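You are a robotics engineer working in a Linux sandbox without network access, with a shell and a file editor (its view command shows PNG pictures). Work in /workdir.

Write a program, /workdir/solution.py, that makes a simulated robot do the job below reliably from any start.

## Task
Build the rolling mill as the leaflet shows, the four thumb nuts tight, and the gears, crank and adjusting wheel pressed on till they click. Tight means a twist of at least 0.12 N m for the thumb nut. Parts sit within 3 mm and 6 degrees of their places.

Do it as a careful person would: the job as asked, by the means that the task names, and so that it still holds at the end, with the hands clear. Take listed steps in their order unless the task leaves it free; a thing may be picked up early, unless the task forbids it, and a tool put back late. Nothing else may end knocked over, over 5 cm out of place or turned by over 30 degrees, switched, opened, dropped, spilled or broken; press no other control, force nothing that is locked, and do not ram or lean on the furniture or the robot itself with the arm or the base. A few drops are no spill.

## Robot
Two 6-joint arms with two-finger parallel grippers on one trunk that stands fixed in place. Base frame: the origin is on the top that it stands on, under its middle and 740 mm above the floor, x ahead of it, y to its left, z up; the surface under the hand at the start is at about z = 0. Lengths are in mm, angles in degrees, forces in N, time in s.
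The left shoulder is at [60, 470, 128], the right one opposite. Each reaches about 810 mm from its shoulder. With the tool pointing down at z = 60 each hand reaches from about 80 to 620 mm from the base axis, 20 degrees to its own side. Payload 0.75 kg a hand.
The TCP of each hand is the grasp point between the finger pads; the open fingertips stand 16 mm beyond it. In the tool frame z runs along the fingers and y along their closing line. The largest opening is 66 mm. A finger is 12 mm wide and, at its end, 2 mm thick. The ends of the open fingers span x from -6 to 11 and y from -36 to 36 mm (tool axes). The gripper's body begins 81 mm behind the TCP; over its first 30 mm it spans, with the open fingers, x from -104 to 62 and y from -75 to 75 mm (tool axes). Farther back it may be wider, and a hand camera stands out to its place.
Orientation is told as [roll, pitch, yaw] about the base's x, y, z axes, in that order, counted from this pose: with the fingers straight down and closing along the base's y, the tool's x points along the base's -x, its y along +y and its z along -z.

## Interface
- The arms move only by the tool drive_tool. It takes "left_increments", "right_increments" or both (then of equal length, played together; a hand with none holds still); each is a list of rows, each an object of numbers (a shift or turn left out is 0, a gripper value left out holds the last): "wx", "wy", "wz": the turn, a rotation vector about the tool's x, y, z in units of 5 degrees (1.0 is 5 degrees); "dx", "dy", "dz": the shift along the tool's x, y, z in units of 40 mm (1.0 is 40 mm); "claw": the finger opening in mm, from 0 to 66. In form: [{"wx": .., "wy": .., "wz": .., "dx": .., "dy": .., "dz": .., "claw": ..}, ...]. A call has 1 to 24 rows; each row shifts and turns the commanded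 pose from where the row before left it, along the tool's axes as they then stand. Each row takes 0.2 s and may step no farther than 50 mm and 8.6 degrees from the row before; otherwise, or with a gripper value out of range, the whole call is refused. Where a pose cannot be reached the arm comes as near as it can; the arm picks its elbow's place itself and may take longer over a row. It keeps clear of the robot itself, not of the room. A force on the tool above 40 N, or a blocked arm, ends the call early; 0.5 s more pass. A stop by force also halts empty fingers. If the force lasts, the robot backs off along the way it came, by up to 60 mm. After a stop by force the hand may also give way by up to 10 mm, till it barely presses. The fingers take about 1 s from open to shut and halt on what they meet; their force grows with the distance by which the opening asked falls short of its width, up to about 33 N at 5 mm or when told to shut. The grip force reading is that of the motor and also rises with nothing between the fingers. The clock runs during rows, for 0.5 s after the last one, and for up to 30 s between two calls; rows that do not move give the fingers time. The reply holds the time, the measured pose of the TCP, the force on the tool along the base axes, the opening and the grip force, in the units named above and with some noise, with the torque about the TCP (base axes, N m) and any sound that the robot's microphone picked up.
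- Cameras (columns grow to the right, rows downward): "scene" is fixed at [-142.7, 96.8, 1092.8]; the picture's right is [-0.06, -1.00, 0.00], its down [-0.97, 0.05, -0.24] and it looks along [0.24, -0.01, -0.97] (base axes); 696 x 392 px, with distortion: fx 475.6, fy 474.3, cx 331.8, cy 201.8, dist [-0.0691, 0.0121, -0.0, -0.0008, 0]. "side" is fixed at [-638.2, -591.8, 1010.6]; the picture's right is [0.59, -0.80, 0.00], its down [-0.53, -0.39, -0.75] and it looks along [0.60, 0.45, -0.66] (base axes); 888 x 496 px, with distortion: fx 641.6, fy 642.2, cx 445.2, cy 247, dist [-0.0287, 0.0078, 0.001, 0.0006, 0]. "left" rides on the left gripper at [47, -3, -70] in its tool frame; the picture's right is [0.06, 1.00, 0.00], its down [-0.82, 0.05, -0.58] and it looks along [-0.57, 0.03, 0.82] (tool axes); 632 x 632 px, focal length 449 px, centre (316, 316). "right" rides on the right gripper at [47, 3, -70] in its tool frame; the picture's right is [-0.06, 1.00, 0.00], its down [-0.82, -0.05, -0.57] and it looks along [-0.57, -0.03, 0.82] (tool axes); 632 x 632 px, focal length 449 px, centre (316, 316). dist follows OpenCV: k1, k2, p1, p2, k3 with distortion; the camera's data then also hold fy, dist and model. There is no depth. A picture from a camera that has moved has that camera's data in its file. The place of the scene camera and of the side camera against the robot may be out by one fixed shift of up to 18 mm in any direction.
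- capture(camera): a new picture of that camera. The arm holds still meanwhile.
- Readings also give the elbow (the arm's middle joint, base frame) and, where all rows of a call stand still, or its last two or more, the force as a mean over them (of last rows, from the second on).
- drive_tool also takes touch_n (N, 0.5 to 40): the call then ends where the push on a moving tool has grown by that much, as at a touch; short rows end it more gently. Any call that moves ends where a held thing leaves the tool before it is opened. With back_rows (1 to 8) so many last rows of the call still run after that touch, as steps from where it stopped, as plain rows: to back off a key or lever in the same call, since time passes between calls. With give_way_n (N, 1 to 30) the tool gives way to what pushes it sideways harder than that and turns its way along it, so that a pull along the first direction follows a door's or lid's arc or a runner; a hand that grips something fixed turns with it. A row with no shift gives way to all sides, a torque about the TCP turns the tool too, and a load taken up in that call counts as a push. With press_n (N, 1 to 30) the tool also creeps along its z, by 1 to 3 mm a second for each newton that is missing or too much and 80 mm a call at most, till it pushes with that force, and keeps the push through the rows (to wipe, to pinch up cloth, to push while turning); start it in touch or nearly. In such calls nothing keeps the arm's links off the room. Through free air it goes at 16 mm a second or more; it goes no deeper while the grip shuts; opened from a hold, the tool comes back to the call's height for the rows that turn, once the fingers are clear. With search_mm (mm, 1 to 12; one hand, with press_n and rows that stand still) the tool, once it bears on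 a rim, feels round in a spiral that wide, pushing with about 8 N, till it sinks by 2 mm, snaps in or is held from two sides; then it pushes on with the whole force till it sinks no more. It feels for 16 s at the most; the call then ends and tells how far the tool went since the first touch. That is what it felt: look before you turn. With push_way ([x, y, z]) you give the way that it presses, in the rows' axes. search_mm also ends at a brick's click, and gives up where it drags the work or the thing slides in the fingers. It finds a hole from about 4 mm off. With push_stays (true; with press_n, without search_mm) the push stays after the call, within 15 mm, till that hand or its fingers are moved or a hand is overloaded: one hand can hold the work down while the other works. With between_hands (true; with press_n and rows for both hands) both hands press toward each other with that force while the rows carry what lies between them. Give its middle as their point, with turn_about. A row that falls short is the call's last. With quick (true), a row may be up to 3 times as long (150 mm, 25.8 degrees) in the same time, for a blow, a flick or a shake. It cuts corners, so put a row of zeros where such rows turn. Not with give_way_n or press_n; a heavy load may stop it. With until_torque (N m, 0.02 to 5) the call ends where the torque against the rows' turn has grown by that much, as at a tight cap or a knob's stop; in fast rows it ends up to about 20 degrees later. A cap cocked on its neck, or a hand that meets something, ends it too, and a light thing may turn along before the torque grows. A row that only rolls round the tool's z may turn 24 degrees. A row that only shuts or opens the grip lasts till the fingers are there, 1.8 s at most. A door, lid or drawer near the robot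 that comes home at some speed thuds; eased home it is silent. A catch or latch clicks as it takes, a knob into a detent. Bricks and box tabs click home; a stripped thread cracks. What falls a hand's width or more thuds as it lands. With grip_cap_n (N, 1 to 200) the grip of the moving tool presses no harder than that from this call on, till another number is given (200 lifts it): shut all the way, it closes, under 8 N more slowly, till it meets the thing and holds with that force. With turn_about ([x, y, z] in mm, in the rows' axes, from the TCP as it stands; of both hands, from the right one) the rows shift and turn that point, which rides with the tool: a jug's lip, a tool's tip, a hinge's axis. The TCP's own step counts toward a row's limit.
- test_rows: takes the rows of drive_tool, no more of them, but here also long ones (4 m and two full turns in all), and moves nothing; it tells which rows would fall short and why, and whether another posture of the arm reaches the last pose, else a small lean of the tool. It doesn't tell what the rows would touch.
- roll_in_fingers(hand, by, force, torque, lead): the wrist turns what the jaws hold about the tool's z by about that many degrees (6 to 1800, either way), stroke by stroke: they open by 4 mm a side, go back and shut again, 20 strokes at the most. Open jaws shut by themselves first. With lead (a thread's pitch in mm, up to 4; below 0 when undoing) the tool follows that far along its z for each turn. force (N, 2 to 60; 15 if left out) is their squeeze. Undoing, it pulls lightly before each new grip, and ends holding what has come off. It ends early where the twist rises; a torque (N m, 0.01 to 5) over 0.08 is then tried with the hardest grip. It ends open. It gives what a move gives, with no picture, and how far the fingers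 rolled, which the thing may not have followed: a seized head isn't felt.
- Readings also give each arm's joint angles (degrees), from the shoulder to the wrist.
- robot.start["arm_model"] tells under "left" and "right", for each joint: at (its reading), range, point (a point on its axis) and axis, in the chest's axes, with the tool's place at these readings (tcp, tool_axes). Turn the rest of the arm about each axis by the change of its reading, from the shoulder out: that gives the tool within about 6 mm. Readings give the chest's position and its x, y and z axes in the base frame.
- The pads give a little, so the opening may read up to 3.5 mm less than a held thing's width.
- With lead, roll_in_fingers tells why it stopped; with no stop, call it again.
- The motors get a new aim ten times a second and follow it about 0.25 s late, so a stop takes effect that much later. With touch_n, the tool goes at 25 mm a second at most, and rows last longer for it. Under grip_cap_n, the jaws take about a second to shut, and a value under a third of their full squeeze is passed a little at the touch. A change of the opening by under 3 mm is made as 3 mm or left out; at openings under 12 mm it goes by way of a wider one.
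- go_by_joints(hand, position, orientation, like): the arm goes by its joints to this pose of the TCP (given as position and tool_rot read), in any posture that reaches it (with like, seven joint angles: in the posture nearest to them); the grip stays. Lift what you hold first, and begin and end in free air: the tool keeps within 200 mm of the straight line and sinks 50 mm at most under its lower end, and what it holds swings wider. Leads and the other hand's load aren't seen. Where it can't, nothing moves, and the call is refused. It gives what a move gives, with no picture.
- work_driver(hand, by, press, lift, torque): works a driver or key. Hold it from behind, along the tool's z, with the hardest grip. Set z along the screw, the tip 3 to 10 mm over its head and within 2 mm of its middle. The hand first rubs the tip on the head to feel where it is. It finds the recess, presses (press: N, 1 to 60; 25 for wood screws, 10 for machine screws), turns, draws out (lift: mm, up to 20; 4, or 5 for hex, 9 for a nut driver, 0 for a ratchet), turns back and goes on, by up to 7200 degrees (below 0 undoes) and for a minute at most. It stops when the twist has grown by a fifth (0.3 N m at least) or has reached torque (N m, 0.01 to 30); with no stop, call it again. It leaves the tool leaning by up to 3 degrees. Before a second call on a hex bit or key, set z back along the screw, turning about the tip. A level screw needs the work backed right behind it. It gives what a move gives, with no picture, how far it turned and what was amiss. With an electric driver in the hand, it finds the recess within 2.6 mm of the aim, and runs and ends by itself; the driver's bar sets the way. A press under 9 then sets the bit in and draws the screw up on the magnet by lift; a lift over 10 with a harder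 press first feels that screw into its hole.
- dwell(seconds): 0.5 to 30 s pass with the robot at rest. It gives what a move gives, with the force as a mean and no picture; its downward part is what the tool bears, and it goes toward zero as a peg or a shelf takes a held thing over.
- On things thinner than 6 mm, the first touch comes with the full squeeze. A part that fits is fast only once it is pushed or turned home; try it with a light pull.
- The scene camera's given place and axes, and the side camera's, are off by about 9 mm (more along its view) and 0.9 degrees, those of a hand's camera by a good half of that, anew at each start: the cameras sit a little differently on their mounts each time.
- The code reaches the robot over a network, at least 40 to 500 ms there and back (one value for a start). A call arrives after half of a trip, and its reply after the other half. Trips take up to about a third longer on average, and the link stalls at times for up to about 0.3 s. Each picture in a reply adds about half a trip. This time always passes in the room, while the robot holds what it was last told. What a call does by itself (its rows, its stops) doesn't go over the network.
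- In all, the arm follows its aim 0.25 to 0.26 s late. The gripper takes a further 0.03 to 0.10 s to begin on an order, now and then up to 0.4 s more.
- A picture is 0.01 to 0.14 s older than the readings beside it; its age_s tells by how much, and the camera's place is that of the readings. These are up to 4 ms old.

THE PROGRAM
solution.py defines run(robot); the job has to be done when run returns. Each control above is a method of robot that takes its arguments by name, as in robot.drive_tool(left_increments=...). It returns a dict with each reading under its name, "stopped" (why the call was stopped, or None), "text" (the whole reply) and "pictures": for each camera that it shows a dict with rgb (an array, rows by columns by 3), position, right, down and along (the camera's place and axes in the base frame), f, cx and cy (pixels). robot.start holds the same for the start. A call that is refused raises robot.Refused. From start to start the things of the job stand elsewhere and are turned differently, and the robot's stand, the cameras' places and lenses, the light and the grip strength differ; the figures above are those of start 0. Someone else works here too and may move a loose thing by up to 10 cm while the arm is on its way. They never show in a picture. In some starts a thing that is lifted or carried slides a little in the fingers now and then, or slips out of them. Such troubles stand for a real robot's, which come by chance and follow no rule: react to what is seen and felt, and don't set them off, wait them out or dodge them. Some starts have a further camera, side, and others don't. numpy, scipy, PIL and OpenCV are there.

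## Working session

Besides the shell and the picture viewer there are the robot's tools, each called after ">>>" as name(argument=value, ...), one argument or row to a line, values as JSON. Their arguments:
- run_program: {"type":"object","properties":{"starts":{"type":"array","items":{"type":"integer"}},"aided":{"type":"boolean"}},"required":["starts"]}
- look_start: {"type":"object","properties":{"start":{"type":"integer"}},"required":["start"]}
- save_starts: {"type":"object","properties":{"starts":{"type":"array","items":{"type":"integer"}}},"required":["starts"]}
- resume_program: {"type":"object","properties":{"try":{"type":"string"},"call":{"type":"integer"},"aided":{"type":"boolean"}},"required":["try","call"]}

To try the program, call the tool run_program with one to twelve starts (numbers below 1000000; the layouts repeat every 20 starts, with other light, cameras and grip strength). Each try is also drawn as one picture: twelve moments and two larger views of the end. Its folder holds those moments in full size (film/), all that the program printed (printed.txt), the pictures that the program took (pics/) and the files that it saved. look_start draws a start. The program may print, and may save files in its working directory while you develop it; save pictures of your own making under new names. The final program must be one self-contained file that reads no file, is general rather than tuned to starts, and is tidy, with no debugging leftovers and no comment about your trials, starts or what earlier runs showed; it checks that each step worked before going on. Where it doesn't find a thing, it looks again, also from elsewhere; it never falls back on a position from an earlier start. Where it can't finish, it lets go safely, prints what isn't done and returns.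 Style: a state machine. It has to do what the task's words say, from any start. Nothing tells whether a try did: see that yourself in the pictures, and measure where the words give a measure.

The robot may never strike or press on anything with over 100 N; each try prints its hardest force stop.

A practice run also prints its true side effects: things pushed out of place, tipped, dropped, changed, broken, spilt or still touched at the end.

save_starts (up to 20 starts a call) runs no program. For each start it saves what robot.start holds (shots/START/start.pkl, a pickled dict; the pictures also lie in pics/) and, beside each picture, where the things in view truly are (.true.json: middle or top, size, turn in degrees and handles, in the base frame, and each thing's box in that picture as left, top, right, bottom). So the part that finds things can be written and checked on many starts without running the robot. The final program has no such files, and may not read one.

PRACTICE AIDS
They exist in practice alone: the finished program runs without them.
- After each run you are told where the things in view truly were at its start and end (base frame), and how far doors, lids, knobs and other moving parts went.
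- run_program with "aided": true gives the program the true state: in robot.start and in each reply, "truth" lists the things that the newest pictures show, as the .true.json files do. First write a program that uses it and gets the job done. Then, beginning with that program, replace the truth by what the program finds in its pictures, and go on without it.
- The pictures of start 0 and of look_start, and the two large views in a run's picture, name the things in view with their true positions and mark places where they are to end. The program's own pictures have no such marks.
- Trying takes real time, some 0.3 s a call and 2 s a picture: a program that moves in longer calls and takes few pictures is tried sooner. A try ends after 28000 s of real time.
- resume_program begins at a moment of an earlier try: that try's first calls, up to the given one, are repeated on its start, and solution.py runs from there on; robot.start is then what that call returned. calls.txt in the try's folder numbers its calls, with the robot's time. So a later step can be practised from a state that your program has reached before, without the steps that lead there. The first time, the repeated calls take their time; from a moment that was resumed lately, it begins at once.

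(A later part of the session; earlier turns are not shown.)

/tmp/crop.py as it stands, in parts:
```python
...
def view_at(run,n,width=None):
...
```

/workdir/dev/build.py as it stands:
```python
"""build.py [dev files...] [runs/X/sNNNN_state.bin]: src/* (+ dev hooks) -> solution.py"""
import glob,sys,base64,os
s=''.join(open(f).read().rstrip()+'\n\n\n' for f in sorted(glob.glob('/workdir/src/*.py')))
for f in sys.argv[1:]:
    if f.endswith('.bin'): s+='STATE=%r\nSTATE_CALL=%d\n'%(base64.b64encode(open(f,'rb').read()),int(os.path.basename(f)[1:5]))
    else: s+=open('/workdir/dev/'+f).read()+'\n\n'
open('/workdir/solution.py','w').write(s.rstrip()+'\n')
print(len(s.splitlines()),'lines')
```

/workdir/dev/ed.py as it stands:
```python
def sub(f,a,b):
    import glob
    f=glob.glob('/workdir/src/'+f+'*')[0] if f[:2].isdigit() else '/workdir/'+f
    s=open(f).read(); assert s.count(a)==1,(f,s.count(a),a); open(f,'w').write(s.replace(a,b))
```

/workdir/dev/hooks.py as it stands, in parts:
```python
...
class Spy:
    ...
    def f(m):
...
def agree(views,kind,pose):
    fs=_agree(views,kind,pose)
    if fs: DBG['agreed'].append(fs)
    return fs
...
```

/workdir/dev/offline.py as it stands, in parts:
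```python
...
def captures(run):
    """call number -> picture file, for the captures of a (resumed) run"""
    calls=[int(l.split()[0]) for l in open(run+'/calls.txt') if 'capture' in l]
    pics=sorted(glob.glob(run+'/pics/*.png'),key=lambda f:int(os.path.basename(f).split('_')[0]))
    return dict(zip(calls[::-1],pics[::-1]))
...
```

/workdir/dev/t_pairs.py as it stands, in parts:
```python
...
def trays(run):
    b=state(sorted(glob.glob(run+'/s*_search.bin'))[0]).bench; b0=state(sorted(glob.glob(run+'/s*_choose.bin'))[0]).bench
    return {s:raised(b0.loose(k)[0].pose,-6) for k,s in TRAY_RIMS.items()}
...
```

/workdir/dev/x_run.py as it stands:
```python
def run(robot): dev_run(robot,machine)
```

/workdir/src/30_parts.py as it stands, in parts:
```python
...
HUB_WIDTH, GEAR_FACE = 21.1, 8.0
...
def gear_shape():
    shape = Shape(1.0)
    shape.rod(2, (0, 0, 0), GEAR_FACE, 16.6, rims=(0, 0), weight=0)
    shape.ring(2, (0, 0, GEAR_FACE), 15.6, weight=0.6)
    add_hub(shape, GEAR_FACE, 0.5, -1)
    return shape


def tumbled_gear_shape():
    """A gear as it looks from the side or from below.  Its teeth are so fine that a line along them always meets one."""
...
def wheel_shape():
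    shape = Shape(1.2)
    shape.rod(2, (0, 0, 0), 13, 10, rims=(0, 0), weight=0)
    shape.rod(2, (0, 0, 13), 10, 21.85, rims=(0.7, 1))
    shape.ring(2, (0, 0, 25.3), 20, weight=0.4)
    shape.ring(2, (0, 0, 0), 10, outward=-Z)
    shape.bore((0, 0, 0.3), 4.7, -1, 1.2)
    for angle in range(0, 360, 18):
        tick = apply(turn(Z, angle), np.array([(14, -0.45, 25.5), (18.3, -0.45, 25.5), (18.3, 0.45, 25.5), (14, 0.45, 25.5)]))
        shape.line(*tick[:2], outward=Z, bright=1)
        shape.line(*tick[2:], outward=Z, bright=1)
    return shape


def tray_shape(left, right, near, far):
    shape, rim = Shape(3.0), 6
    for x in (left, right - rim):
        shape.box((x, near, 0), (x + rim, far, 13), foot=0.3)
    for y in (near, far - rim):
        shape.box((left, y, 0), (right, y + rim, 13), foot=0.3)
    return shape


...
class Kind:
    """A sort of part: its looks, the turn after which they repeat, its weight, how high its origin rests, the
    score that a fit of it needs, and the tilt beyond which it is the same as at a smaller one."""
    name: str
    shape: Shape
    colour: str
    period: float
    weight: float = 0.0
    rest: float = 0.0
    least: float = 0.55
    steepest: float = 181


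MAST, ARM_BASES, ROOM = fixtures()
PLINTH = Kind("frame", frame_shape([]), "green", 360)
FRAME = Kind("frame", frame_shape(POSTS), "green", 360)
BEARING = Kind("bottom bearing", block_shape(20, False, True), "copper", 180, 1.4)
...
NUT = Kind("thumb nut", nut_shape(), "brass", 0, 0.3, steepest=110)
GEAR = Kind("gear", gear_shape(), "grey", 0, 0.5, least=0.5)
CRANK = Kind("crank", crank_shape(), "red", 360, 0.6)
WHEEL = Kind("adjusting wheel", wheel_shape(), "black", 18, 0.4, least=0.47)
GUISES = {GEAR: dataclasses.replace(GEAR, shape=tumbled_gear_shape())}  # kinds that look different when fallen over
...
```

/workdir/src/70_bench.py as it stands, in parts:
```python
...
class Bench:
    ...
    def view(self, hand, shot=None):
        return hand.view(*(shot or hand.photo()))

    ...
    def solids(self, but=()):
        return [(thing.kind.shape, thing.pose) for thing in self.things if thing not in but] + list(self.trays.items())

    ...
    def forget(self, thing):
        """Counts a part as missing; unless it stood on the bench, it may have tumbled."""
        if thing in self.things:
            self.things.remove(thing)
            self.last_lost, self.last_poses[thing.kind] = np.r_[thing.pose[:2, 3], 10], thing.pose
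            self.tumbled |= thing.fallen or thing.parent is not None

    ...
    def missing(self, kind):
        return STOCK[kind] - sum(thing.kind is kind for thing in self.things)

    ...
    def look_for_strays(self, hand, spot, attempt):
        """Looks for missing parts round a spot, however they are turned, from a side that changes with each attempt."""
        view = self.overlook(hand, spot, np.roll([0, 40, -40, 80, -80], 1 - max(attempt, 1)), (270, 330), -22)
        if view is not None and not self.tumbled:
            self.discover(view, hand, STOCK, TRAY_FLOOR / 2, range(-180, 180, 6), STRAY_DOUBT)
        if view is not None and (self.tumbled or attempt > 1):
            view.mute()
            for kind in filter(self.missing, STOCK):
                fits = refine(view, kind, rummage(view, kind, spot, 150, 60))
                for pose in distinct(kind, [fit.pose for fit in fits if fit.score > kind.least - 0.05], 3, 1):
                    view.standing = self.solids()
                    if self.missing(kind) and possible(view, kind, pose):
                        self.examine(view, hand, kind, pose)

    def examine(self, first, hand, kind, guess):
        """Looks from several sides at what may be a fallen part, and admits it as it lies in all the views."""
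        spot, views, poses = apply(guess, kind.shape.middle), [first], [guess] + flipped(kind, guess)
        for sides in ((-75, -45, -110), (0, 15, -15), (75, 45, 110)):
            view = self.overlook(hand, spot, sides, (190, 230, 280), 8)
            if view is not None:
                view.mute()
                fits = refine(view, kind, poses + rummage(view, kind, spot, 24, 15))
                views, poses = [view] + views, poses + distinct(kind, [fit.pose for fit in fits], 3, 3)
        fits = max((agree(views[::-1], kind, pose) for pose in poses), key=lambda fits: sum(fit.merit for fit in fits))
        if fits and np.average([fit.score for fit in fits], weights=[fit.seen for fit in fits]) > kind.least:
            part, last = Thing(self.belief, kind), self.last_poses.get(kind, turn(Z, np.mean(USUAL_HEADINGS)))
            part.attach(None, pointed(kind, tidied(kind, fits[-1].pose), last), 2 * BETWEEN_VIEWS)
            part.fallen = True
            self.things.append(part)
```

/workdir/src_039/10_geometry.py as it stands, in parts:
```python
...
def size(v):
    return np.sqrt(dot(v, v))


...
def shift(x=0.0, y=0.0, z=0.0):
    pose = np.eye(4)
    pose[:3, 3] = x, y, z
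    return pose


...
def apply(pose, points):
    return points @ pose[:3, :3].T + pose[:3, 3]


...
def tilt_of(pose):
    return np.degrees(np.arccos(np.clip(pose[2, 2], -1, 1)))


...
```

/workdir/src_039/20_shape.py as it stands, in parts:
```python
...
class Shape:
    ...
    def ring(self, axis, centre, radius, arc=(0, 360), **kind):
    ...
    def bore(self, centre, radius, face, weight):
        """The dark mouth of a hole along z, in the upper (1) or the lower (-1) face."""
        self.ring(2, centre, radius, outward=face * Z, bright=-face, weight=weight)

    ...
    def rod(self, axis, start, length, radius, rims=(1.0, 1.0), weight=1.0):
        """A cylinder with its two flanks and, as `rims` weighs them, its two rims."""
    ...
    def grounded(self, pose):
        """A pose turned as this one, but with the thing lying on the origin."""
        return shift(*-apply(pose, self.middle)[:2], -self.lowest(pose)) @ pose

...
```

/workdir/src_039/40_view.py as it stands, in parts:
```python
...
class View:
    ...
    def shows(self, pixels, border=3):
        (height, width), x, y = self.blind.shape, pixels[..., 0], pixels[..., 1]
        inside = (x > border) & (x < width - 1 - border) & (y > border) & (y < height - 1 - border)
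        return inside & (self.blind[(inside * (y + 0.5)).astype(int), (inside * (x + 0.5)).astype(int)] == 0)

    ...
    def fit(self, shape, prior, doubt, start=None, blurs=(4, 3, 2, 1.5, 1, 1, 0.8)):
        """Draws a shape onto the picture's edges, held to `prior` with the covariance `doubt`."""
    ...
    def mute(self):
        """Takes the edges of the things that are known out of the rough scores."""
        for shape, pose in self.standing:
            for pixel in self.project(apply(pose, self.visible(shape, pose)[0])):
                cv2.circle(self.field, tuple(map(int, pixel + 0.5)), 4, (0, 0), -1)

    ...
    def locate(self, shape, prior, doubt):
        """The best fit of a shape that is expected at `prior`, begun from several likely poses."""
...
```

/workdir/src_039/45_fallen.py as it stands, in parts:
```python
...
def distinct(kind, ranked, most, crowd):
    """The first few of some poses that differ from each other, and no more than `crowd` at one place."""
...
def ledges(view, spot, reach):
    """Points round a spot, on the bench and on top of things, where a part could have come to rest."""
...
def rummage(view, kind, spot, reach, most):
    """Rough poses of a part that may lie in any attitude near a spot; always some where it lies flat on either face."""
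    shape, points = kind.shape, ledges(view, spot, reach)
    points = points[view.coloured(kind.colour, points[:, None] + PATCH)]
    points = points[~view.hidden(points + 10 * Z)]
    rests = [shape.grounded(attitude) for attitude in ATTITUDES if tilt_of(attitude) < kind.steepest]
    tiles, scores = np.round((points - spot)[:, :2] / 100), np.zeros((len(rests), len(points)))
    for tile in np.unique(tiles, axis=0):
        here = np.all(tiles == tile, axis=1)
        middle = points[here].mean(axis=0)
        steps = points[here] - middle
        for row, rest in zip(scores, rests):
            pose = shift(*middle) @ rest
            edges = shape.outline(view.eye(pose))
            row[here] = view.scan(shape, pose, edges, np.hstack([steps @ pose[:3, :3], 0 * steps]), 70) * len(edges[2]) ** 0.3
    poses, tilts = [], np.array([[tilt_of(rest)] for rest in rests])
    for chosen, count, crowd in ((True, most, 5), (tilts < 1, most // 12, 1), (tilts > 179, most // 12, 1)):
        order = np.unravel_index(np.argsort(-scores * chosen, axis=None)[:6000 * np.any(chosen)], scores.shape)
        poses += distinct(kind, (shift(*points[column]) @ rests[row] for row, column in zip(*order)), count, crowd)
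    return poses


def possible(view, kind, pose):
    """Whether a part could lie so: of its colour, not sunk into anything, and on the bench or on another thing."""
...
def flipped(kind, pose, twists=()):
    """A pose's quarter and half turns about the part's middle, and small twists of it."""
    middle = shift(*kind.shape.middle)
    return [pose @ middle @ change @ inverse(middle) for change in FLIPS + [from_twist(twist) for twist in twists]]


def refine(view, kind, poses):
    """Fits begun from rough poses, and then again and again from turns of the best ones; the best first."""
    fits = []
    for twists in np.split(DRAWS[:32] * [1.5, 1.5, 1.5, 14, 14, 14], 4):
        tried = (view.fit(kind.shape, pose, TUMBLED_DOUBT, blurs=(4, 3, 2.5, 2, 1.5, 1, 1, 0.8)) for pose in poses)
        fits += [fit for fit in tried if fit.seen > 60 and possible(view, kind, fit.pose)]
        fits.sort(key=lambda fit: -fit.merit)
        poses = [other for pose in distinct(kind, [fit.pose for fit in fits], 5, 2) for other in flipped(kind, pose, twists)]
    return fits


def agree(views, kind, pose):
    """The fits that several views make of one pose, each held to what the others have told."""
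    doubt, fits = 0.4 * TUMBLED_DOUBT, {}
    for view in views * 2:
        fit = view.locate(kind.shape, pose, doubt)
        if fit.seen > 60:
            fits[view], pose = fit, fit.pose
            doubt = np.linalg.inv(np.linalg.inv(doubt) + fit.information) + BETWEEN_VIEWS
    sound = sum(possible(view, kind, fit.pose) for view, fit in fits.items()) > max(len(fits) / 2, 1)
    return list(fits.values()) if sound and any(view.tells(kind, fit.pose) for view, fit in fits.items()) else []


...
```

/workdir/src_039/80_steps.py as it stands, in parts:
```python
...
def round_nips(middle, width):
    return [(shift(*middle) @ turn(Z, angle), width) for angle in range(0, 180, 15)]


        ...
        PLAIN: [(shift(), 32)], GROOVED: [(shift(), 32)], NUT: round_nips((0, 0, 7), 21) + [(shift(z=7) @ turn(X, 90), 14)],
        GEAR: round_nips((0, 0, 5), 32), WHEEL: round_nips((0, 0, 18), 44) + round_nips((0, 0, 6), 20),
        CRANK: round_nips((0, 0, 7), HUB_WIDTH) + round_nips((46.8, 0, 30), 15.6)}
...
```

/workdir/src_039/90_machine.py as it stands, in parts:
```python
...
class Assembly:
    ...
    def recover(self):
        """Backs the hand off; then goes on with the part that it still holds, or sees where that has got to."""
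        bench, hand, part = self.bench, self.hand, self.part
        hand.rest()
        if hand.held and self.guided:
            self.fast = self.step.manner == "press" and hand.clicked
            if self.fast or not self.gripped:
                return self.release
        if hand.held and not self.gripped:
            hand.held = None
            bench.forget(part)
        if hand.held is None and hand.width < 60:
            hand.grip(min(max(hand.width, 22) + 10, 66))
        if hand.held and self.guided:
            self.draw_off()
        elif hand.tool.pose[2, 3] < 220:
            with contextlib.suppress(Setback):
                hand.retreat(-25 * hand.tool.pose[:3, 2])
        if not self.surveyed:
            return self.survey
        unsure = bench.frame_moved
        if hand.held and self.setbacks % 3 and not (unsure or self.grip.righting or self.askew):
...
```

```bash
cd /workdir && diff -r src_039 src; cat /tmp/crop2.py | head -30; ls runs | tail -12; grep -n "wheel" runs/039_start1*/log.txt | grep -i "drop\|setback" | head -20
```

```text
diff -r src_039/30_parts.py src/30_parts.py
106d105
<     shape.ring(2, (0, 0, 0.2), 5.5, outward=-Z, bright=-bright, weight=1.2)
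113c112,124
<     shape.ring(2, (0, 0, 0), 15.6, outward=-Z, weight=0.8)
---
>     add_hub(shape, GEAR_FACE, 0.5, -1)
>     return shape
> 
> 
> def tumbled_gear_shape():
>     """A gear as it looks from the side or from below.  Its teeth are so fine that a line along them always meets one."""
>     shape = Shape(1.0)
>     shape.rod(2, (0, 0, 0), GEAR_FACE, 16.9, rims=(0.2, 0.2))
>     for way in (turn(Z, angle)[:3, 0] for angle in range(0, 360, 13)):
>         shape.line(16.9 * way + Z, 16.9 * way + (GEAR_FACE - 1) * Z, outward=way, weight=0.7)
>     shape.ring(2, (0, 0, 0), 15.6, outward=-Z, weight=0.25)
>     shape.ring(2, (0, 0, 0), 6.3, outward=-Z, weight=1.5)
>     shape.bore((0, 0, 1.1), 5.2, -1, 1.2)
120a132
>     shape.ring(2, (0, 0, 0.2), 5.5, outward=-Z, weight=1.2)
190a203
> GUISES = {GEAR: dataclasses.replace(GEAR, shape=tumbled_gear_shape())}  # kinds that look different when fallen over
diff -r src_039/50_belief.py src/50_belief.py
78c78
<         self.kind = kind
---
>         self.kind, self.looks = kind, kind.shape
diff -r src_039/70_bench.py src/70_bench.py
56c56
<         fit = view.locate(thing.kind.shape, thing.pose, doubt)
---
>         fit = view.locate(thing.looks, thing.pose, doubt)
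60c60
<             other = view.locate(thing.kind.shape, thing.pose, doubt + stray)
---
>             other = view.locate(thing.looks, thing.pose, doubt + stray)
src=open('/tmp/crop.py').read().split("if __name__")[0]; exec(src)
def showing(run,point,lo,hi,most=6):
    caps=captures('/workdir/runs/'+run); out=[]
    for n in sorted(caps):
        if lo<=n<=hi:
            d=json.load(open(caps[n][:-4]+'.json')); r=np.array(point)-d['position']; z=r@d['along']; u=np.array([r@d['right'],r@d['down']])/z*d['f']+[d['cx'],d['cy']]
            if z>0 and np.all(u>40) and np.all(u<590): out.append((n,round(z),u.round()))
    return out
if __name__=='__main__':
    for run,pt,lo,hi in (('039_start122',(328,-445,16),262,400),('039_start131',(322,-452,16),150,300),('039_start127',(282,-338,20),36,300),('039_start124',(266,-301,20),38,60)):
        print(run,[(n,z) for n,z,u in showing(run,pt,lo,hi)])
039_start105
039_start108
039_start121
039_start122
039_start124
039_start126
039_start127
039_start130
039_start131
039_start133
039_start134
039_start136
runs/039_start124/log.txt:87:[  59  352] SETBACK grasp adjusting wheel Setback('the adjusting wheel is not between the fingers')
runs/039_start124/log.txt:120:[  82  556] SETBACK grasp adjusting wheel Setback('the adjusting wheel is not between the fingers')
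runs/039_start124/log.txt:153:[ 104  734] SETBACK grasp adjusting wheel Setback('the adjusting wheel is not between the fingers')
runs/039_start124/log.txt:185:[ 126  884] SETBACK reach adjusting wheel Setback("something is in the right hand's way")
runs/039_start124/log.txt:198:[ 135  924] SETBACK reach adjusting wheel Setback('the adjusting wheel is not where it was')
runs/039_start124/log.txt:230:[ 157 1060] SETBACK grasp adjusting wheel Setback('the adjusting wheel is not between the fingers')
runs/039_start124/log.txt:234:[ 160 1073] SETBACK search adjusting wheel Setback('the right arm finds no free way')
runs/039_start124/log.txt:265:[ 182 1231] SETBACK reach adjusting wheel Setback("something is in the right hand's way")
runs/039_start131/log.txt:107:[  89  548] RESULT held adjusting wheel fallen True picks 2 setbacks 1 431s at [ 447. -433.   29.] tilt 1 head -112
runs/039_start134/log.txt:144:[ 111  585] SETBACK grasp adjusting wheel Setback('the right arm was stopped: stopped in row 3 (right hand): the held thing left the tool; the commanded pose is now the measured one')
runs/039_start134/log.txt:179:[ 135  768] RESULT held adjusting wheel fallen True picks 2 setbacks 2 400s at [ 287. -327.   37.] tilt 7 head 66
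```

```bash
cd /workdir && cat > /tmp/e5.py <<'EOF'
exec(open('/workdir/dev/ed.py').read())
sub('30','''    shape.ring(2, (0, 0, GEAR_FACE), 15.6, weight=0.6)
''','''    shape.ring(2, (0, 0, GEAR_FACE), 15.6, weight=0.6)
    shape.ring(2, (0, 0, 0), 15.6, outward=-Z, weight=0.8)
''')
sub('30','''    shape.ring(2, (0, 0, 0), 10, outward=-Z)
    shape.bore((0, 0, 0.3), 4.7, -1, 1.2)
''','''    shape.ring(2, (0, 0, 0), 11.9, outward=-Z)
    shape.ring(2, (0, 0, 0), 5.6, outward=-Z)
    shape.bore((0, 0, 1.2), 4.4, -1, 1.2)
''')
sub('30','''def tray_shape(''','''def tumbled_wheel_shape():
    """A wheel as it looks from the side or from below, where its hub shows."""
    shape = wheel_shape()
    shape.rod(2, (0, 0, 0.3), 9.7, 11.9, rims=(0, 0.5))
    return shape


def tray_shape(''')
sub('30','''GUISES = {GEAR: dataclasses.replace(GEAR, shape=tumbled_gear_shape())}  # kinds that look different when fallen over
''','''GUISES = {GEAR: dataclasses.replace(GEAR, shape=tumbled_gear_shape()),  # kinds that look different when fallen over
          WHEEL: dataclasses.replace(WHEEL, shape=tumbled_wheel_shape())}
''')
sub('80','round_nips((0, 0, 6), 20)','round_nips((0, 0, 3), 23.8)')
sub('70','''                fits = refine(view, kind, rummage(view, kind, spot, 150, 60))
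                for pose in distinct(kind, [fit.pose for fit in fits if fit.score > kind.least - 0.05], 3, 1):
                    view.standing = self.solids()
                    if self.missing(kind) and possible(view, kind, pose):
''','''                guise = GUISES.get(kind, kind)
                fits = refine(view, guise, rummage(view, guise, spot, 150, 60))
                for pose in distinct(guise, [fit.pose for fit in fits if fit.score > kind.least - 0.05], 3, 1):
                    view.standing = self.solids()
                    if self.missing(kind) and possible(view, guise, pose):
''')
sub('70','''        spot, views, poses = apply(guess, kind.shape.middle), [first], [guess] + flipped(kind, guess)
''','''        guise = GUISES.get(kind, kind)
        spot, views, poses = apply(guess, guise.shape.middle), [first], [guess] + flipped(guise, guess)
''')
sub('70','''                fits = refine(view, kind, poses + rummage(view, kind, spot, 24, 15))
                views, poses = [view] + views, poses + distinct(kind, [fit.pose for fit in fits], 3, 3)
        fits = max((agree(views[::-1], kind, pose) for''','''                fits = refine(view, guise, poses + rummage(view, guise, spot, 24, 15))
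                views, poses = [view] + views, poses + distinct(guise, [fit.pose for fit in fits], 3, 3)
        fits = max((agree(views[::-1], guise, pose) for''')
sub('70','''            part.fallen = True
''','''            part.fallen, part.looks = True, (guise if tilt_of(part.pose) > 22 else kind).shape
''')
sub('90','''        if hand.held and not self.gripped:
            hand.held = None
            bench.forget(part)
''','''        if hand.held and not self.gripped:
            hand.held = None
            bench.forget(part)
        elif hand.held is None and part is not None and part.fallen and not self.guided:
            bench.forget(part)
''')
EOF
python3 /tmp/e5.py && python3 dev/build.py hooks.py x_run.py && sed -n 1,60p dev/offline.py && cat > /tmp/t8.py <<'EOF'
src=open('/tmp/crop2.py').read().split("if __name__=='__main__':\n    for run")[0]; exec(src)
part=int(sys.argv[1])
cases=[('039_start122',39,GEAR,(278,-375,7)),('039_start122',267,GEAR,(328,-440,17)),('039_start126',40,GEAR,None),('039_start127',40,GEAR,(282,-338,20)),('039_start131',154,GEAR,(322,-452,17)),('039_start134',40,GEAR,None),('039_start124',40,WHEEL,(266,-301,20)),('039_start131',40,WHEEL,None)]
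out=[]
for run,n,kind,pt in cases[part::2]:
    caps=captures('/workdir/runs/'+run); n=min(caps,key=lambda k:abs(k-n))
    try: m,v=view_at(run,n,45)
    except Exception as e: print(run,n,repr(e)); continue
    b=m.bench; spot=b.last_lost if b.last_lost is not None else np.array([260,-330,10.])
    if pt is not None: spot=np.array([pt[0]+15,pt[1]+20,10.]); v.standing=[(s,p) for s,p in v.standing if size(p[:3,3]-pt)>18]
    v.mute(); t0=time.time(); G=GUISES[kind]
    fs=refine(v,G,rummage(v,G,spot,150,60))
    ds=distinct(G,[f.pose for f in fs if f.score>kind.least-0.05],3,1)
    print(run,n,kind.name,'truth',pt,'%.0fs'%(time.time()-t0),[('%.2f'%f.score,int(f.merit),apply(f.pose,7*Z).round().tolist(),int(tilt_of(f.pose))) for f in fs if any(f.pose is d for d in ds)],flush=True)
EOF
(OMP_NUM_THREADS=1 timeout 200 python3 /tmp/t8.py 0 > /tmp/o0.txt 2>&1 &) ; OMP_NUM_THREADS=1 timeout 200 python3 /tmp/t8.py 1 > /tmp/o1.txt 2>&1; sleep 5; cat /tmp/o0.txt /tmp/o1.txt
```

```text
2501 lines
"""offline: load a saved state of a run.  from offline import *"""
import glob,pickle,base64,json,os
os.chdir('/tmp')
exec(''.join(open(f).read()+'\n\n' for f in sorted(glob.glob('/workdir/src/*.py'))))
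exec(open('/workdir/dev/hooks.py').read())
class R: start=pickle.load(open('/workdir/shots/0/start.pkl','rb')); Refused=Exception
def state(f): return load_state(R,base64.b64encode(open(f,'rb').read()))[0]
def pic(f):
    d=json.load(open(f[:-4]+'.json')); d['rgb']=cv2.imread(f)[...,::-1].copy(); return d
def captures(run):
    """call number -> picture file, for the captures of a (resumed) run"""
    calls=[int(l.split()[0]) for l in open(run+'/calls.txt') if 'capture' in l]
    pics=sorted(glob.glob(run+'/pics/*.png'),key=lambda f:int(os.path.basename(f).split('_')[0]))
    return dict(zip(calls[::-1],pics[::-1]))
def reading(h,p,like=None):
    pose=shift(*p['position']); pose[:3,:3]=Rotation.from_matrix(np.column_stack([p[w] for w in('right','down','along')])).as_matrix()
    return h.joints.nearest(pose@inverse(turn(Z,h.joints.sign*LENS_SKEW)@LENS),h.joints.read if like is None else like)
def merged(bench):
    s=Shape(1.7); 
    for t in bench.things:
        if t is bench.frame or (t.built_in and t.kind not in(NUT,GEAR)):
            T=inverse(bench.frame.pose)@t.pose; a=t.kind.shape.table.copy()
            a[:,:3]=apply(T,a[:,:3]); a[:,3:6]=a[:,3:6]@T[:3,:3].T; a[:,6:9]=a[:,6:9]@T[:3,:3].T; a[:,12]+=0 if not s.runs else s.runs[-1][:,12].max()+1
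            s.runs.append(a)
    return s
039_start122 39 gear truth (278, -375, 7) 11s [('0.68', 85, [279.0, -376.0, 2.0], 169), ('0.50', 69, [219.0, -296.0, 42.0], 87), ('0.46', 9, [211.0, -283.0, 12.0], 86)]
039_start126 40 gear truth None 10s [('0.54', 79, [157.0, -361.0, 21.0], 85), ('0.66', 76, [292.0, -406.0, 2.0], 174), ('0.45', 25, [181.0, -362.0, 20.0], 85)]
039_start131 154 gear truth (322, -452, 17) 7s [('0.52', 79, [292.0, -313.0, 17.0], 85), ('0.54', 72, [290.0, -291.0, 22.0], 82), ('0.49', 46, [225.0, -356.0, 33.0], 96)]
039_start124 41 adjusting wheel truth (266, -301, 20) 7s [('0.76', 302, [288.0, -319.0, 28.0], 165), ('0.50', 58, [313.0, -177.0, 31.0], 74), ('0.48', 40, [289.0, -264.0, 22.0], 76)]
039_start122 267 gear truth (328, -440, 17) 10s [('0.67', 175, [330.0, -438.0, 21.0], 90)]
039_start127 40 gear truth (282, -338, 20) 11s [('0.72', 93, [281.0, -335.0, 25.0], 178)]
039_start134 42 gear truth None 10s [('0.52', 71, [176.0, -348.0, 23.0], 85), ('0.46', 23, [291.0, -348.0, 16.0], 85)]
039_start131 40 adjusting wheel truth None 8s [('0.70', 335, [336.0, -367.0, 11.0], 50)]
```

```bash
cd /workdir && for s in 134 126 131; do echo == $s; grep -n "DROP\|drop\|ADMIT\|admit\|examine\|EXAMINE\|stray\|SETBACK\|RESULT" runs/039_start$s/log.txt | cut -c1-190 | head -24; done; sed -n 50,80p runs/039_start134/log.txt | cut -c1-170
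```

```text
== 134
4:[   5   21]    admit frame 0.71 2521 [190.68   9.46   0.  ] -68.5
19:[  19  110]    admit gear 0.81  506 [ 150.85 -220.9     6.05] -114.0
20:[  19  110]    admit gear 0.78  510 [ 154.46 -155.03    6.  ] -113.9
21:[  19  110]    admit thumb nut 0.78  458 [  30.63 -300.21    6.07] -114.0
22:[  19  110]    admit crank 0.76  606 [  91.92 -165.6     5.95] -93.0
23:[  19  110]    admit thumb nut 0.76  467 [  39.15 -144.99    6.1 ] -114.1
24:[  19  110]    admit thumb nut 0.73  453 [  33.55 -248.61    6.08] -114.1
25:[  19  110]    admit thumb nut 0.72  456 [  36.32 -196.91    6.09] -114.2
26:[  19  110]    admit plain roller 0.66  654 [ 217.72 -222.16   21.85] -92.9
27:[  19  110]    admit adjusting wheel 0.64  781 [ 142.86 -292.2     6.21] -111.0
35:[  21  136]    admit grooved roller 0.63  622 [ 282.45 -226.1    21.83] -93.2
58:[  42  212]   examine gear at [ 292. -403.    5.] tilt 1 head 40 TRUE off [ 2. -7. -2.] tilt 0
68:[  48  288]   EXAMINED gear admitted
81:[  61  323] RESULT held gear fallen True picks 1 setbacks 1 188s at [ 288. -404.   35.] tilt 1 head 41 TRUE off [ 3. -7. -1.] tilt 1
114:[  93  441]   examine adjusting wheel at [ 294. -329.    9.] tilt 49 head -48
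131:[  99  541]   EXAMINED adjusting wheel admitted
144:[ 111  585] SETBACK grasp adjusting wheel Setback('the right arm was stopped: stopped in row 3 (right hand): the held thing left the tool; the commanded pose is now the measured one')
152:[ 116  618]   examine adjusting wheel at [ 291. -327.    8.] tilt 6 head 66
166:[ 122  715]   EXAMINED adjusting wheel admitted
179:[ 135  768] RESULT held adjusting wheel fallen True picks 2 setbacks 2 400s at [ 287. -327.   37.] tilt 7 head 66
== 126
4:[   5   16]    admit frame 0.75 2556 [171.99  -4.09   0.  ] -59.8
19:[  19  108]    admit thumb nut 0.81  444 [  33.82 -315.3     6.02] -114.2
20:[  19  108]    admit gear 0.80  495 [ 154.   -235.81    5.97] -114.2
21:[  19  108]    admit gear 0.78  503 [ 157.39 -170.27    6.03] -114.0
22:[  19  108]    admit thumb nut 0.77  455 [  42.28 -160.51    6.13] -114.1
23:[  19  108]    admit crank 0.74  589 [  94.74 -180.75    5.98] -92.8
24:[  19  108]    admit thumb nut 0.76  440 [  36.68 -263.66    6.14] -114.0
25:[  19  108]    admit adjusting wheel 0.70  693 [ 145.77 -307.11    6.2 ] -111.0
26:[  19  108]    admit thumb nut 0.73  443 [  39.37 -212.07    6.14] -114.1
27:[  19  108]    admit grooved roller 0.68  573 [ 285.74 -240.83   21.94] -93.1
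28:[  19  108]    admit plain roller 0.65  638 [ 220.82 -237.32   21.78] -92.9
53:[  40  197]   examine gear at [ 168. -354.   33.] tilt 84 head 0 TRUE off [-121.   48.   26.] tilt 180
74:[  46  290]   EXAMINED gear refused
75:[  46  290]   examine gear at [ 167. -354.   17.] tilt 84 head -4 TRUE off [-122.   48.   10.] tilt 180
88:[  52  343]   EXAMINED gear refused
89:[  52  343]   examine gear at [ 204. -363.   33.] tilt 87 head 151 TRUE off [-85.  39.  26.] tilt 180
109:[  59  435]   EXAMINED gear refused
114:[  61  479]   examine gear at [ 311. -227.   21.] tilt 101 head -20 TRUE off [157. -58.   8.] tilt 0
128:[  67  568]   EXAMINED gear refused
129:[  67  568]   examine gear at [ 253. -355.   30.] tilt 84 head -90 TRUE off [-36.  47.  23.] tilt 180
145:[  74  650]   EXAMINED gear refused
146:[  74  650]   examine gear at [ 294. -404.    5.] tilt 172 head 143 TRUE off [ 5. -2. -2.] tilt 180
157:[  81  742]   EXAMINED gear admitted
167:[  88  772] SETBACK reach gear Setback('the gear is not where it was')
== 131
4:[   5   21]    admit frame 0.72 2468 [158.51  19.25  -0.  ] -68.9
19:[  19  117]    admit thumb nut 0.82  486 [   9.43 -330.67    6.03] -114.1
20:[  19  117]    admit gear 0.80  529 [ 118.55 -237.26    6.  ] -113.9
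21:[  19  117]    admit thumb nut 0.81  488 [   5.79 -279.07    6.03] -114.1
22:[  19  117]    admit thumb nut 0.80  496 [   2.37 -227.64    6.09] -114.2
23:[  19  117]    admit adjusting wheel 0.76  788 [ 119.54 -309.18    6.01] -104.0
24:[  19  117]    admit crank 0.77  685 [  53.19 -189.79    5.9 ] -86.0
25:[  19  117]    admit gear 0.77  542 [ 114.03 -171.58    6.02] -114.2
26:[  19  117]    admit thumb nut 0.78  411 [  -1.46 -175.98    6.08] -113.8
27:[  19  117]    admit grooved roller 0.70  587 [ 249.95 -225.92   21.89] -85.9
28:[  19  117]    admit plain roller 0.67  663 [ 185.17 -230.49   21.77] -86.0
51:[  38  224]   examine adjusting wheel at [ 329. -369.   11.] tilt 51 head 33
61:[  44  309]   EXAMINED adjusting wheel admitted
87:[  69  397]   examine adjusting wheel at [ 450. -433.    0.] tilt 4 head 69
94:[  75  480]   EXAMINED adjusting wheel admitted
107:[  89  548] RESULT held adjusting wheel fallen True picks 2 setbacks 1 431s at [ 447. -433.   29.] tilt 1 head -112
138:[ 122  650]   examine gear at [ 256. -413.    9.] tilt 162 head 56 TRUE off [-1.  1.  2.] tilt 180
150:[ 128  731]   EXAMINED gear admitted
177:[ 154  817]   examine gear at [ 284. -290.   18.] tilt 86 head -90 TRUE off [-38. 162.   2.] tilt 90
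191:[ 160  894]   EXAMINED gear refused
192:[ 160  894]   examine gear at [ 286. -299.   36.] tilt 86 head -89 TRUE off [-36. 153.  20.] tilt 90
204:[ 167  977]   EXAMINED gear refused
205:[ 167  977]   examine gear at [ 224. -355.   27.] tilt 96 head 44 TRUE off [-98.  97.  11.] tilt 90
221:[ 174 1058]   EXAMINED gear refused
[  38  175]   <drive_tool> heard: thud
[  38  175]    grip 46.8 -> 46.7 0.1 
[  38  175] == recover gear inhand [-0.94 -0.   -0.14 -0.   -0.1  -0.02]
[  38  175]   forget gear [ 291.08 -361.91  122.28]
[  39  177] == search gear inhand [-0.94 -0.   -0.14 -0.   -0.1  -0.02]
[  41  182]    travel r [ 299.16 -358.13  197.36] off [ 0.61 -3.26  0.67  0.8  -0.56  0.07] q [ 26.  -4. 103.   1. 103.  -0.]
[  42  184]    sight r plain roller True 0.62  593 [ 2.39 -0.65 -0.64 -0.01 -0.01 -0.12] alt 0.61
[  42  185]    sight r adjusting wheel True 0.77  396 [ 0.06  0.24 -0.22  0.02 -0.02  0.04] alt 0.77
[  42  212]   examine gear at [ 292. -403.    5.] tilt 1 head 40 TRUE off [ 2. -7. -2.] tilt 0
[  43  218]    travel r [ 269.46 -365.82  105.02] off [-1.52  3.47 -1.03 -0.55 -0.26 -0.15] q [ 34. -18. 133.  -7.  65.  96.]
[  45  237]    travel r [ 249.93 -415.45  105.02] off [-0.4   1.67 -1.02 -0.25 -0.    0.15] q [ 17. -32. 143.   3.  61.   0.]
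[  47  259]    travel r [ 292.82 -447.16  105.02] off [-2.02  2.15  1.54 -0.5  -0.7   0.14] q [ -1. -18. 134.  12.  66. -96.]
[  48  261]    sight r frame True 0.71  894 [-0.91 -2.55 -2.3  -0.23 -0.12  0.18] 
[  48  261]    sight r plain roller True 0.66  555 [-0.18  0.54 -0.87  0.05  0.13 -0.02] alt 0.66
[  48  262]    sight r grooved roller True 0.64  593 [-0.05  0.44 -0.88 -0.    0.11 -0.05] alt 0.64
[  48  288]    hyp m979 0.80/547 0.66/728 0.68/723 0.68/735 at [ 293. -402.    4.] tilt 1 head 41 TRUE off [ 3. -6. -3.] tilt 0
[  48  288]    hyp m45 0.70/281 0.49/353 0.43/356 0.40/377 at [ 292. -400.    2.] tilt 172 head 39 TRUE off [ 2. -4. -5.] tilt 0
[  48  288]    hyp m-341 0.31/381 0.27/627 0.26/394 0.25/413 at [ 296. -401.   11.] tilt 97 head -147 TRUE off [ 6. -5.  4.] tilt 0
[  48  288]   EXAMINED gear admitted
[  48  288] == choose gear inhand [-0.97  0.03 -0.26 -0.05 -0.13  0.06]
[  48  293]   PICK gear normal w 32 lean 34 cam 0.56 risk 122 awk 553 
[  48  293] == reach gear 
[  49  306]    travel r [ 304.55 -400.1    83.47] off [ 2.24 -2.08  1.55  0.9   0.13 -0.01] q [ 15.  10. 113.   4.  91.   3.]
[  50  309]    sight r gear True 0.70  889 [-0.59 -0.12  0.58  0.46 -0.19 -0.06] alt 0.70
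[  51  310]    grip 41 -> 40.7 0.0 
[  53  313]    creep r 1 off [ 0.8 -0.7 -1.6 -0.1 -0.2  0. ]
[  54  314]    sight r gear True 0.65 1247 [-0.11  0.28  0.26 -0.04 -0.09  0.  ] alt 0.64
[  58  319]    creep r 4 off [ 0.4  0.3 -0.2  0.1  0.1 -0. ]
[  58  319] == grasp gear 
[  59  320]    grip 0 -> 31.2 30.1 
[  61  323]    sight r gear True 0.59 1386 [ 0.19 -0.08 -0.4  -0.43 -0.01 -0.16] alt 0.59
```

```bash
cd /workdir && cp src_039/70_bench.py /tmp/70_old.py && cat > /tmp/e6.py <<'EOF'
exec(open('/workdir/dev/ed.py').read())
import shutil
shutil.copy('/workdir/src_039/70_bench.py','/workdir/src/70_bench.py')
sub('70','fit = view.locate(thing.kind.shape, thing.pose, doubt)','fit = view.locate(thing.looks, thing.pose, doubt)')
sub('70','other = view.locate(thing.kind.shape, thing.pose, doubt + stray)','other = view.locate(thing.looks, thing.pose, doubt + stray)')
sub('70','''            part.fallen = True
''','''            part.fallen, part.looks = True, kind.looks(part.pose)
''')
sub('30','''GUISES = {GEAR: dataclasses.replace(GEAR, shape=tumbled_gear_shape()),  # kinds that look different when fallen over
          WHEEL: dataclasses.replace(WHEEL, shape=tumbled_wheel_shape())}
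''','')
sub('30','''    score that a fit of it needs, and the tilt beyond which it is the same as at a smaller one."""''',
'''    score that a fit of it needs, the tilt beyond which it is the same as at a smaller one, and its looks when
    fallen over, if they differ."""''')
sub('30','''    steepest: float = 181
''','''    steepest: float = 181
    tumbled: Shape = None

    def looks(self, pose):
        return self.tumbled if self.tumbled and tilt_of(pose) > 22 else self.shape
''')
sub('30','0, 0.5, least=0.5)','0, 0.5, least=0.5, tumbled=tumbled_gear_shape())')
sub('30','18, 0.4, least=0.47)','18, 0.4, least=0.47, tumbled=tumbled_wheel_shape())')
sub('45','''    shape, points = kind.shape, ledges(view, spot, reach)
''','''    points = ledges(view, spot, reach)
''')
sub('45','rests = [shape.grounded(attitude)','rests = [kind.shape.grounded(attitude)')
sub('45','''            pose = shift(*middle) @ rest
''','''            shape, pose = kind.looks(rest), shift(*middle) @ rest
''')
sub('45','tried = (view.fit(kind.shape, pose,','tried = (view.fit(kind.looks(pose), pose,')
sub('45','fit = view.locate(kind.shape, pose, doubt)','fit = view.locate(kind.looks(pose), pose, doubt)')
EOF
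python3 /tmp/e6.py && cat > /tmp/t8.py <<'EOF'
src=open('/tmp/crop2.py').read().split("if __name__=='__main__':\n    for run")[0]; exec(src)
part=int(sys.argv[1])
def load(run,n,pt):
    m,v=view_at(run,n,45)
    v.standing=[(t.kind.shape,t.pose) for t in m.bench.things if not t.fallen]+list(m.bench.trays.items()); v.mute(); return m,v
def exam(run,n,kind,guess,first):
    caps=sorted(k for k in captures('/workdir/runs/'+run) if k>n[0] and k<=n[1])
    spot,views,poses=apply(guess,kind.shape.middle),[first],[guess]+flipped(kind,guess)
    for k in caps:
        v=load(run,k,None)[1]; fits=refine(v,kind,poses+rummage(v,kind,spot,24,15)); views,poses=[v]+views,poses+distinct(kind,[f.pose for f in fits],3,3)
    fits=max((agree(views[::-1],kind,p) for p in poses),key=lambda fits:sum(f.merit for f in fits))
    print('    exam',caps,'none' if not fits else ('%.2f'%np.average([f.score for f in fits],weights=[f.seen for f in fits]),['%.2f/%d'%(f.score,f.seen) for f in fits],apply(fits[-1].pose,7*Z).round(),int(tilt_of(fits[-1].pose))),flush=True)
cases=[('039_start134',42,GEAR,[((42,48),(292,-403))]),('039_start126',40,GEAR,[((40,46),(160,-358)),((74,81),(293,-405))]),('039_start131',154,GEAR,[((154,160),(290,-300))]),('039_start122',39,GEAR,[((39,48),(278,-375))]),('039_start124',41,WHEEL,[((41,47),(285,-318))]),('039_start131',38,WHEEL,[((38,44),(333,-368))])]
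for run,n,kind,exams in cases[part::2]:
    m,v=load(run,n,None); b=m.bench; spot=b.last_lost if b.last_lost is not None else np.array([260,-330,10.]); t0=time.time()
    fs=refine(v,kind,rummage(v,kind,spot,150,60))
    ds=distinct(kind,[f.pose for f in fs if f.score>kind.least-0.05],3,1)
    print(run,n,kind.name,'%.0fs'%(time.time()-t0),[('%.2f'%f.score,int(f.merit),apply(f.pose,7*Z).round().tolist(),int(tilt_of(f.pose))) for f in fs if any(f.pose is d for d in ds)],flush=True)
    for span,xy in exams:
        for d in ds:
            if size(apply(d,7*Z)[:2]-xy)<22: exam(run,span,kind,d,v); break
EOF
(OMP_NUM_THREADS=1 timeout 200 python3 /tmp/t8.py 0 > /tmp/o0.txt 2>&1 &) ; OMP_NUM_THREADS=1 timeout 200 python3 /tmp/t8.py 1 > /tmp/o1.txt 2>&1; sleep 3; cat /tmp/o0.txt /tmp/o1.txt
```

```text
039_start134 42 gear 7s [('0.80', 286, [292.0, -404.0, 5.0], 1), ('0.49', 40, [175.0, -355.0, 18.0], 86), ('0.46', 23, [291.0, -348.0, 12.0], 85)]
Traceback (most recent call last):
  File "/tmp/t8.py", line 21, in <module>
    if size(apply(d,7*Z)[:2]-xy)<22: exam(run,span,kind,d,v); break
                                     ~~~~^^^^^^^^^^^^^^^^^^^
  File "/tmp/t8.py", line 11, in exam
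    fits=max((agree(views[::-1],kind,p) for p in poses),key=lambda fits:sum(f.merit for f in fits))
  File "/tmp/t8.py", line 11, in <genexpr>
    fits=max((agree(views[::-1],kind,p) for p in poses),key=lambda fits:sum(f.merit for f in fits))
              ~~~~~^^^^^^^^^^^^^^^^^^^^
  File "<string>", line 165, in agree
KeyError: 'agreed'
039_start126 40 gear 11s [('0.64', 72, [291.0, -404.0, 4.0], 174), ('0.50', 46, [291.0, -363.0, 31.0], 81), ('0.47', 39, [170.0, -356.0, 26.0], 88)]
Traceback (most recent call last):
  File "/tmp/t8.py", line 21, in <module>
    if size(apply(d,7*Z)[:2]-xy)<22: exam(run,span,kind,d,v); break
                                     ~~~~^^^^^^^^^^^^^^^^^^^
  File "/tmp/t8.py", line 11, in exam
    fits=max((agree(views[::-1],kind,p) for p in poses),key=lambda fits:sum(f.merit for f in fits))
  File "/tmp/t8.py", line 11, in <genexpr>
    fits=max((agree(views[::-1],kind,p) for p in poses),key=lambda fits:sum(f.merit for f in fits))
              ~~~~~^^^^^^^^^^^^^^^^^^^^
  File "<string>", line 165, in agree
KeyError: 'agreed'
```

```bash
cd /workdir && sed -i "s/^part=int(sys.argv\[1\])/part=int(sys.argv[1]); DBG['agreed']=[]/" /tmp/t8.py && sed -n 158,170p dev/hooks.py | cut -c1-220; (OMP_NUM_THREADS=1 timeout 200 python3 /tmp/t8.py 0 > /tmp/o0.txt 2>&1 &) ; OMP_NUM_THREADS=1 timeout 200 python3 /tmp/t8.py 1 > /tmp/o1.txt 2>&1; sleep 3; cat /tmp/o0.txt /tmp/o1.txt
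```

```text
    s='at %s tilt %.0f head %.0f'%(c.round(0),tilt_of(pose),heading(pose))
    if ts:
        t=min(ts,key=lambda t:np.linalg.norm(c-t['centre'])); s+=' TRUE off %s tilt %s'%((c-t['centre']).round(0),t.get('tilt'))
    return s
_agree=agree
def agree(views,kind,pose):
    fs=_agree(views,kind,pose)
    if fs: DBG['agreed'].append(fs)
    return fs
@wrap(Bench,'examine')
def _(old,self,first,hand,kind,guess):
    log('  examine',kind.name,versus(kind,guess)); DBG['agreed']=[]; n=len(self.things); old(self,first,hand,kind,guess)
    ranked=sorted(DBG['agreed'],key=lambda fs:-sum(f.merit for f in fs))
039_start134 42 gear 7s [('0.80', 286, [292.0, -404.0, 5.0], 1), ('0.49', 40, [175.0, -355.0, 18.0], 86), ('0.46', 23, [291.0, -348.0, 12.0], 85)]
    exam [44, 46, 48] ('0.70', ['0.80/547', '0.66/728', '0.68/722', '0.67/734'], array([ 293., -402.,    4.]), 0)
039_start131 154 gear 10s [('0.59', 150, [320.0, -448.0, 21.0], 89), ('0.49', 48, [286.0, -300.0, 35.0], 85)]
    exam [156, 158, 160] none
039_start124 41 adjusting wheel 7s [('0.76', 303, [288.0, -319.0, 29.0], 165), ('0.47', 47, [287.0, -253.0, 36.0], 78), ('0.46', 39, [288.0, -265.0, 27.0], 77)]
    exam [43, 45, 47] ('0.74', ['0.76/791', '0.68/1112', '0.79/1005', '0.77/997'], array([ 288., -317.,   28.]), 164)
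039_start126 40 gear 7s [('0.64', 72, [291.0, -404.0, 4.0], 174), ('0.50', 46, [291.0, -363.0, 31.0], 81), ('0.47', 39, [170.0, -356.0, 26.0], 88)]
    exam [42, 44, 46] none
    exam [77, 79, 81] ('0.61', ['0.63/368', '0.60/588', '0.60/586', '0.60/595'], array([ 294., -406.,    8.]), 178)
039_start122 39 gear 7s [('0.68', 84, [279.0, -376.0, 2.0], 169), ('0.51', 75, [219.0, -296.0, 42.0], 87), ('0.48', 39, [161.0, -459.0, 23.0], 105)]
    exam [41, 43, 45, 48] ('0.59', ['0.63/353', '0.63/253', '0.57/563', '0.57/560'], array([ 277., -376.,    8.]), 178)
039_start131 38 adjusting wheel 7s [('0.67', 199, [335.0, -367.0, 12.0], 49)]
    exam [40, 42, 44] ('0.66', ['0.67/685', '0.70/1016', '0.55/950', '0.71/980'], array([ 335., -366.,   12.]), 50)
```

```bash
cd /workdir && python3 dev/build.py && (OMP_NUM_THREADS=1 timeout 280 python3 dev/t_flip.py 5 > /tmp/o0.txt 2>&1 &) ; OMP_NUM_THREADS=1 timeout 280 python3 dev/mock.py 5 8 > /tmp/o1.txt 2>&1; tail -8 /tmp/o0.txt; tail -12 /tmp/o1.txt
```

```text
2307 lines
The rolling mill is built.
5 [154.  26.] -107 calls 546 q3 43 19s ['y0', 'y0', 'y0', 'y0', 'y0', 'y0', 'y0', 'sweep (-60, 160) from -50', 'g14', 'q45 8 -59', 'g14', 'q45 -0 -52', 'c14', 'q45 7 -60', 'a0']
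The rolling mill is built.
8 [173.   8.] -94 calls 550 q3 41 14s ['y0', 'y0', 'y0', 'y0', 'y0', 'y0', 'y0', 'g14', 'q45 -34 -61', 'g14', 'q45 -42 -57', 'c14', 'q45 -26 -60', 'a0']
```

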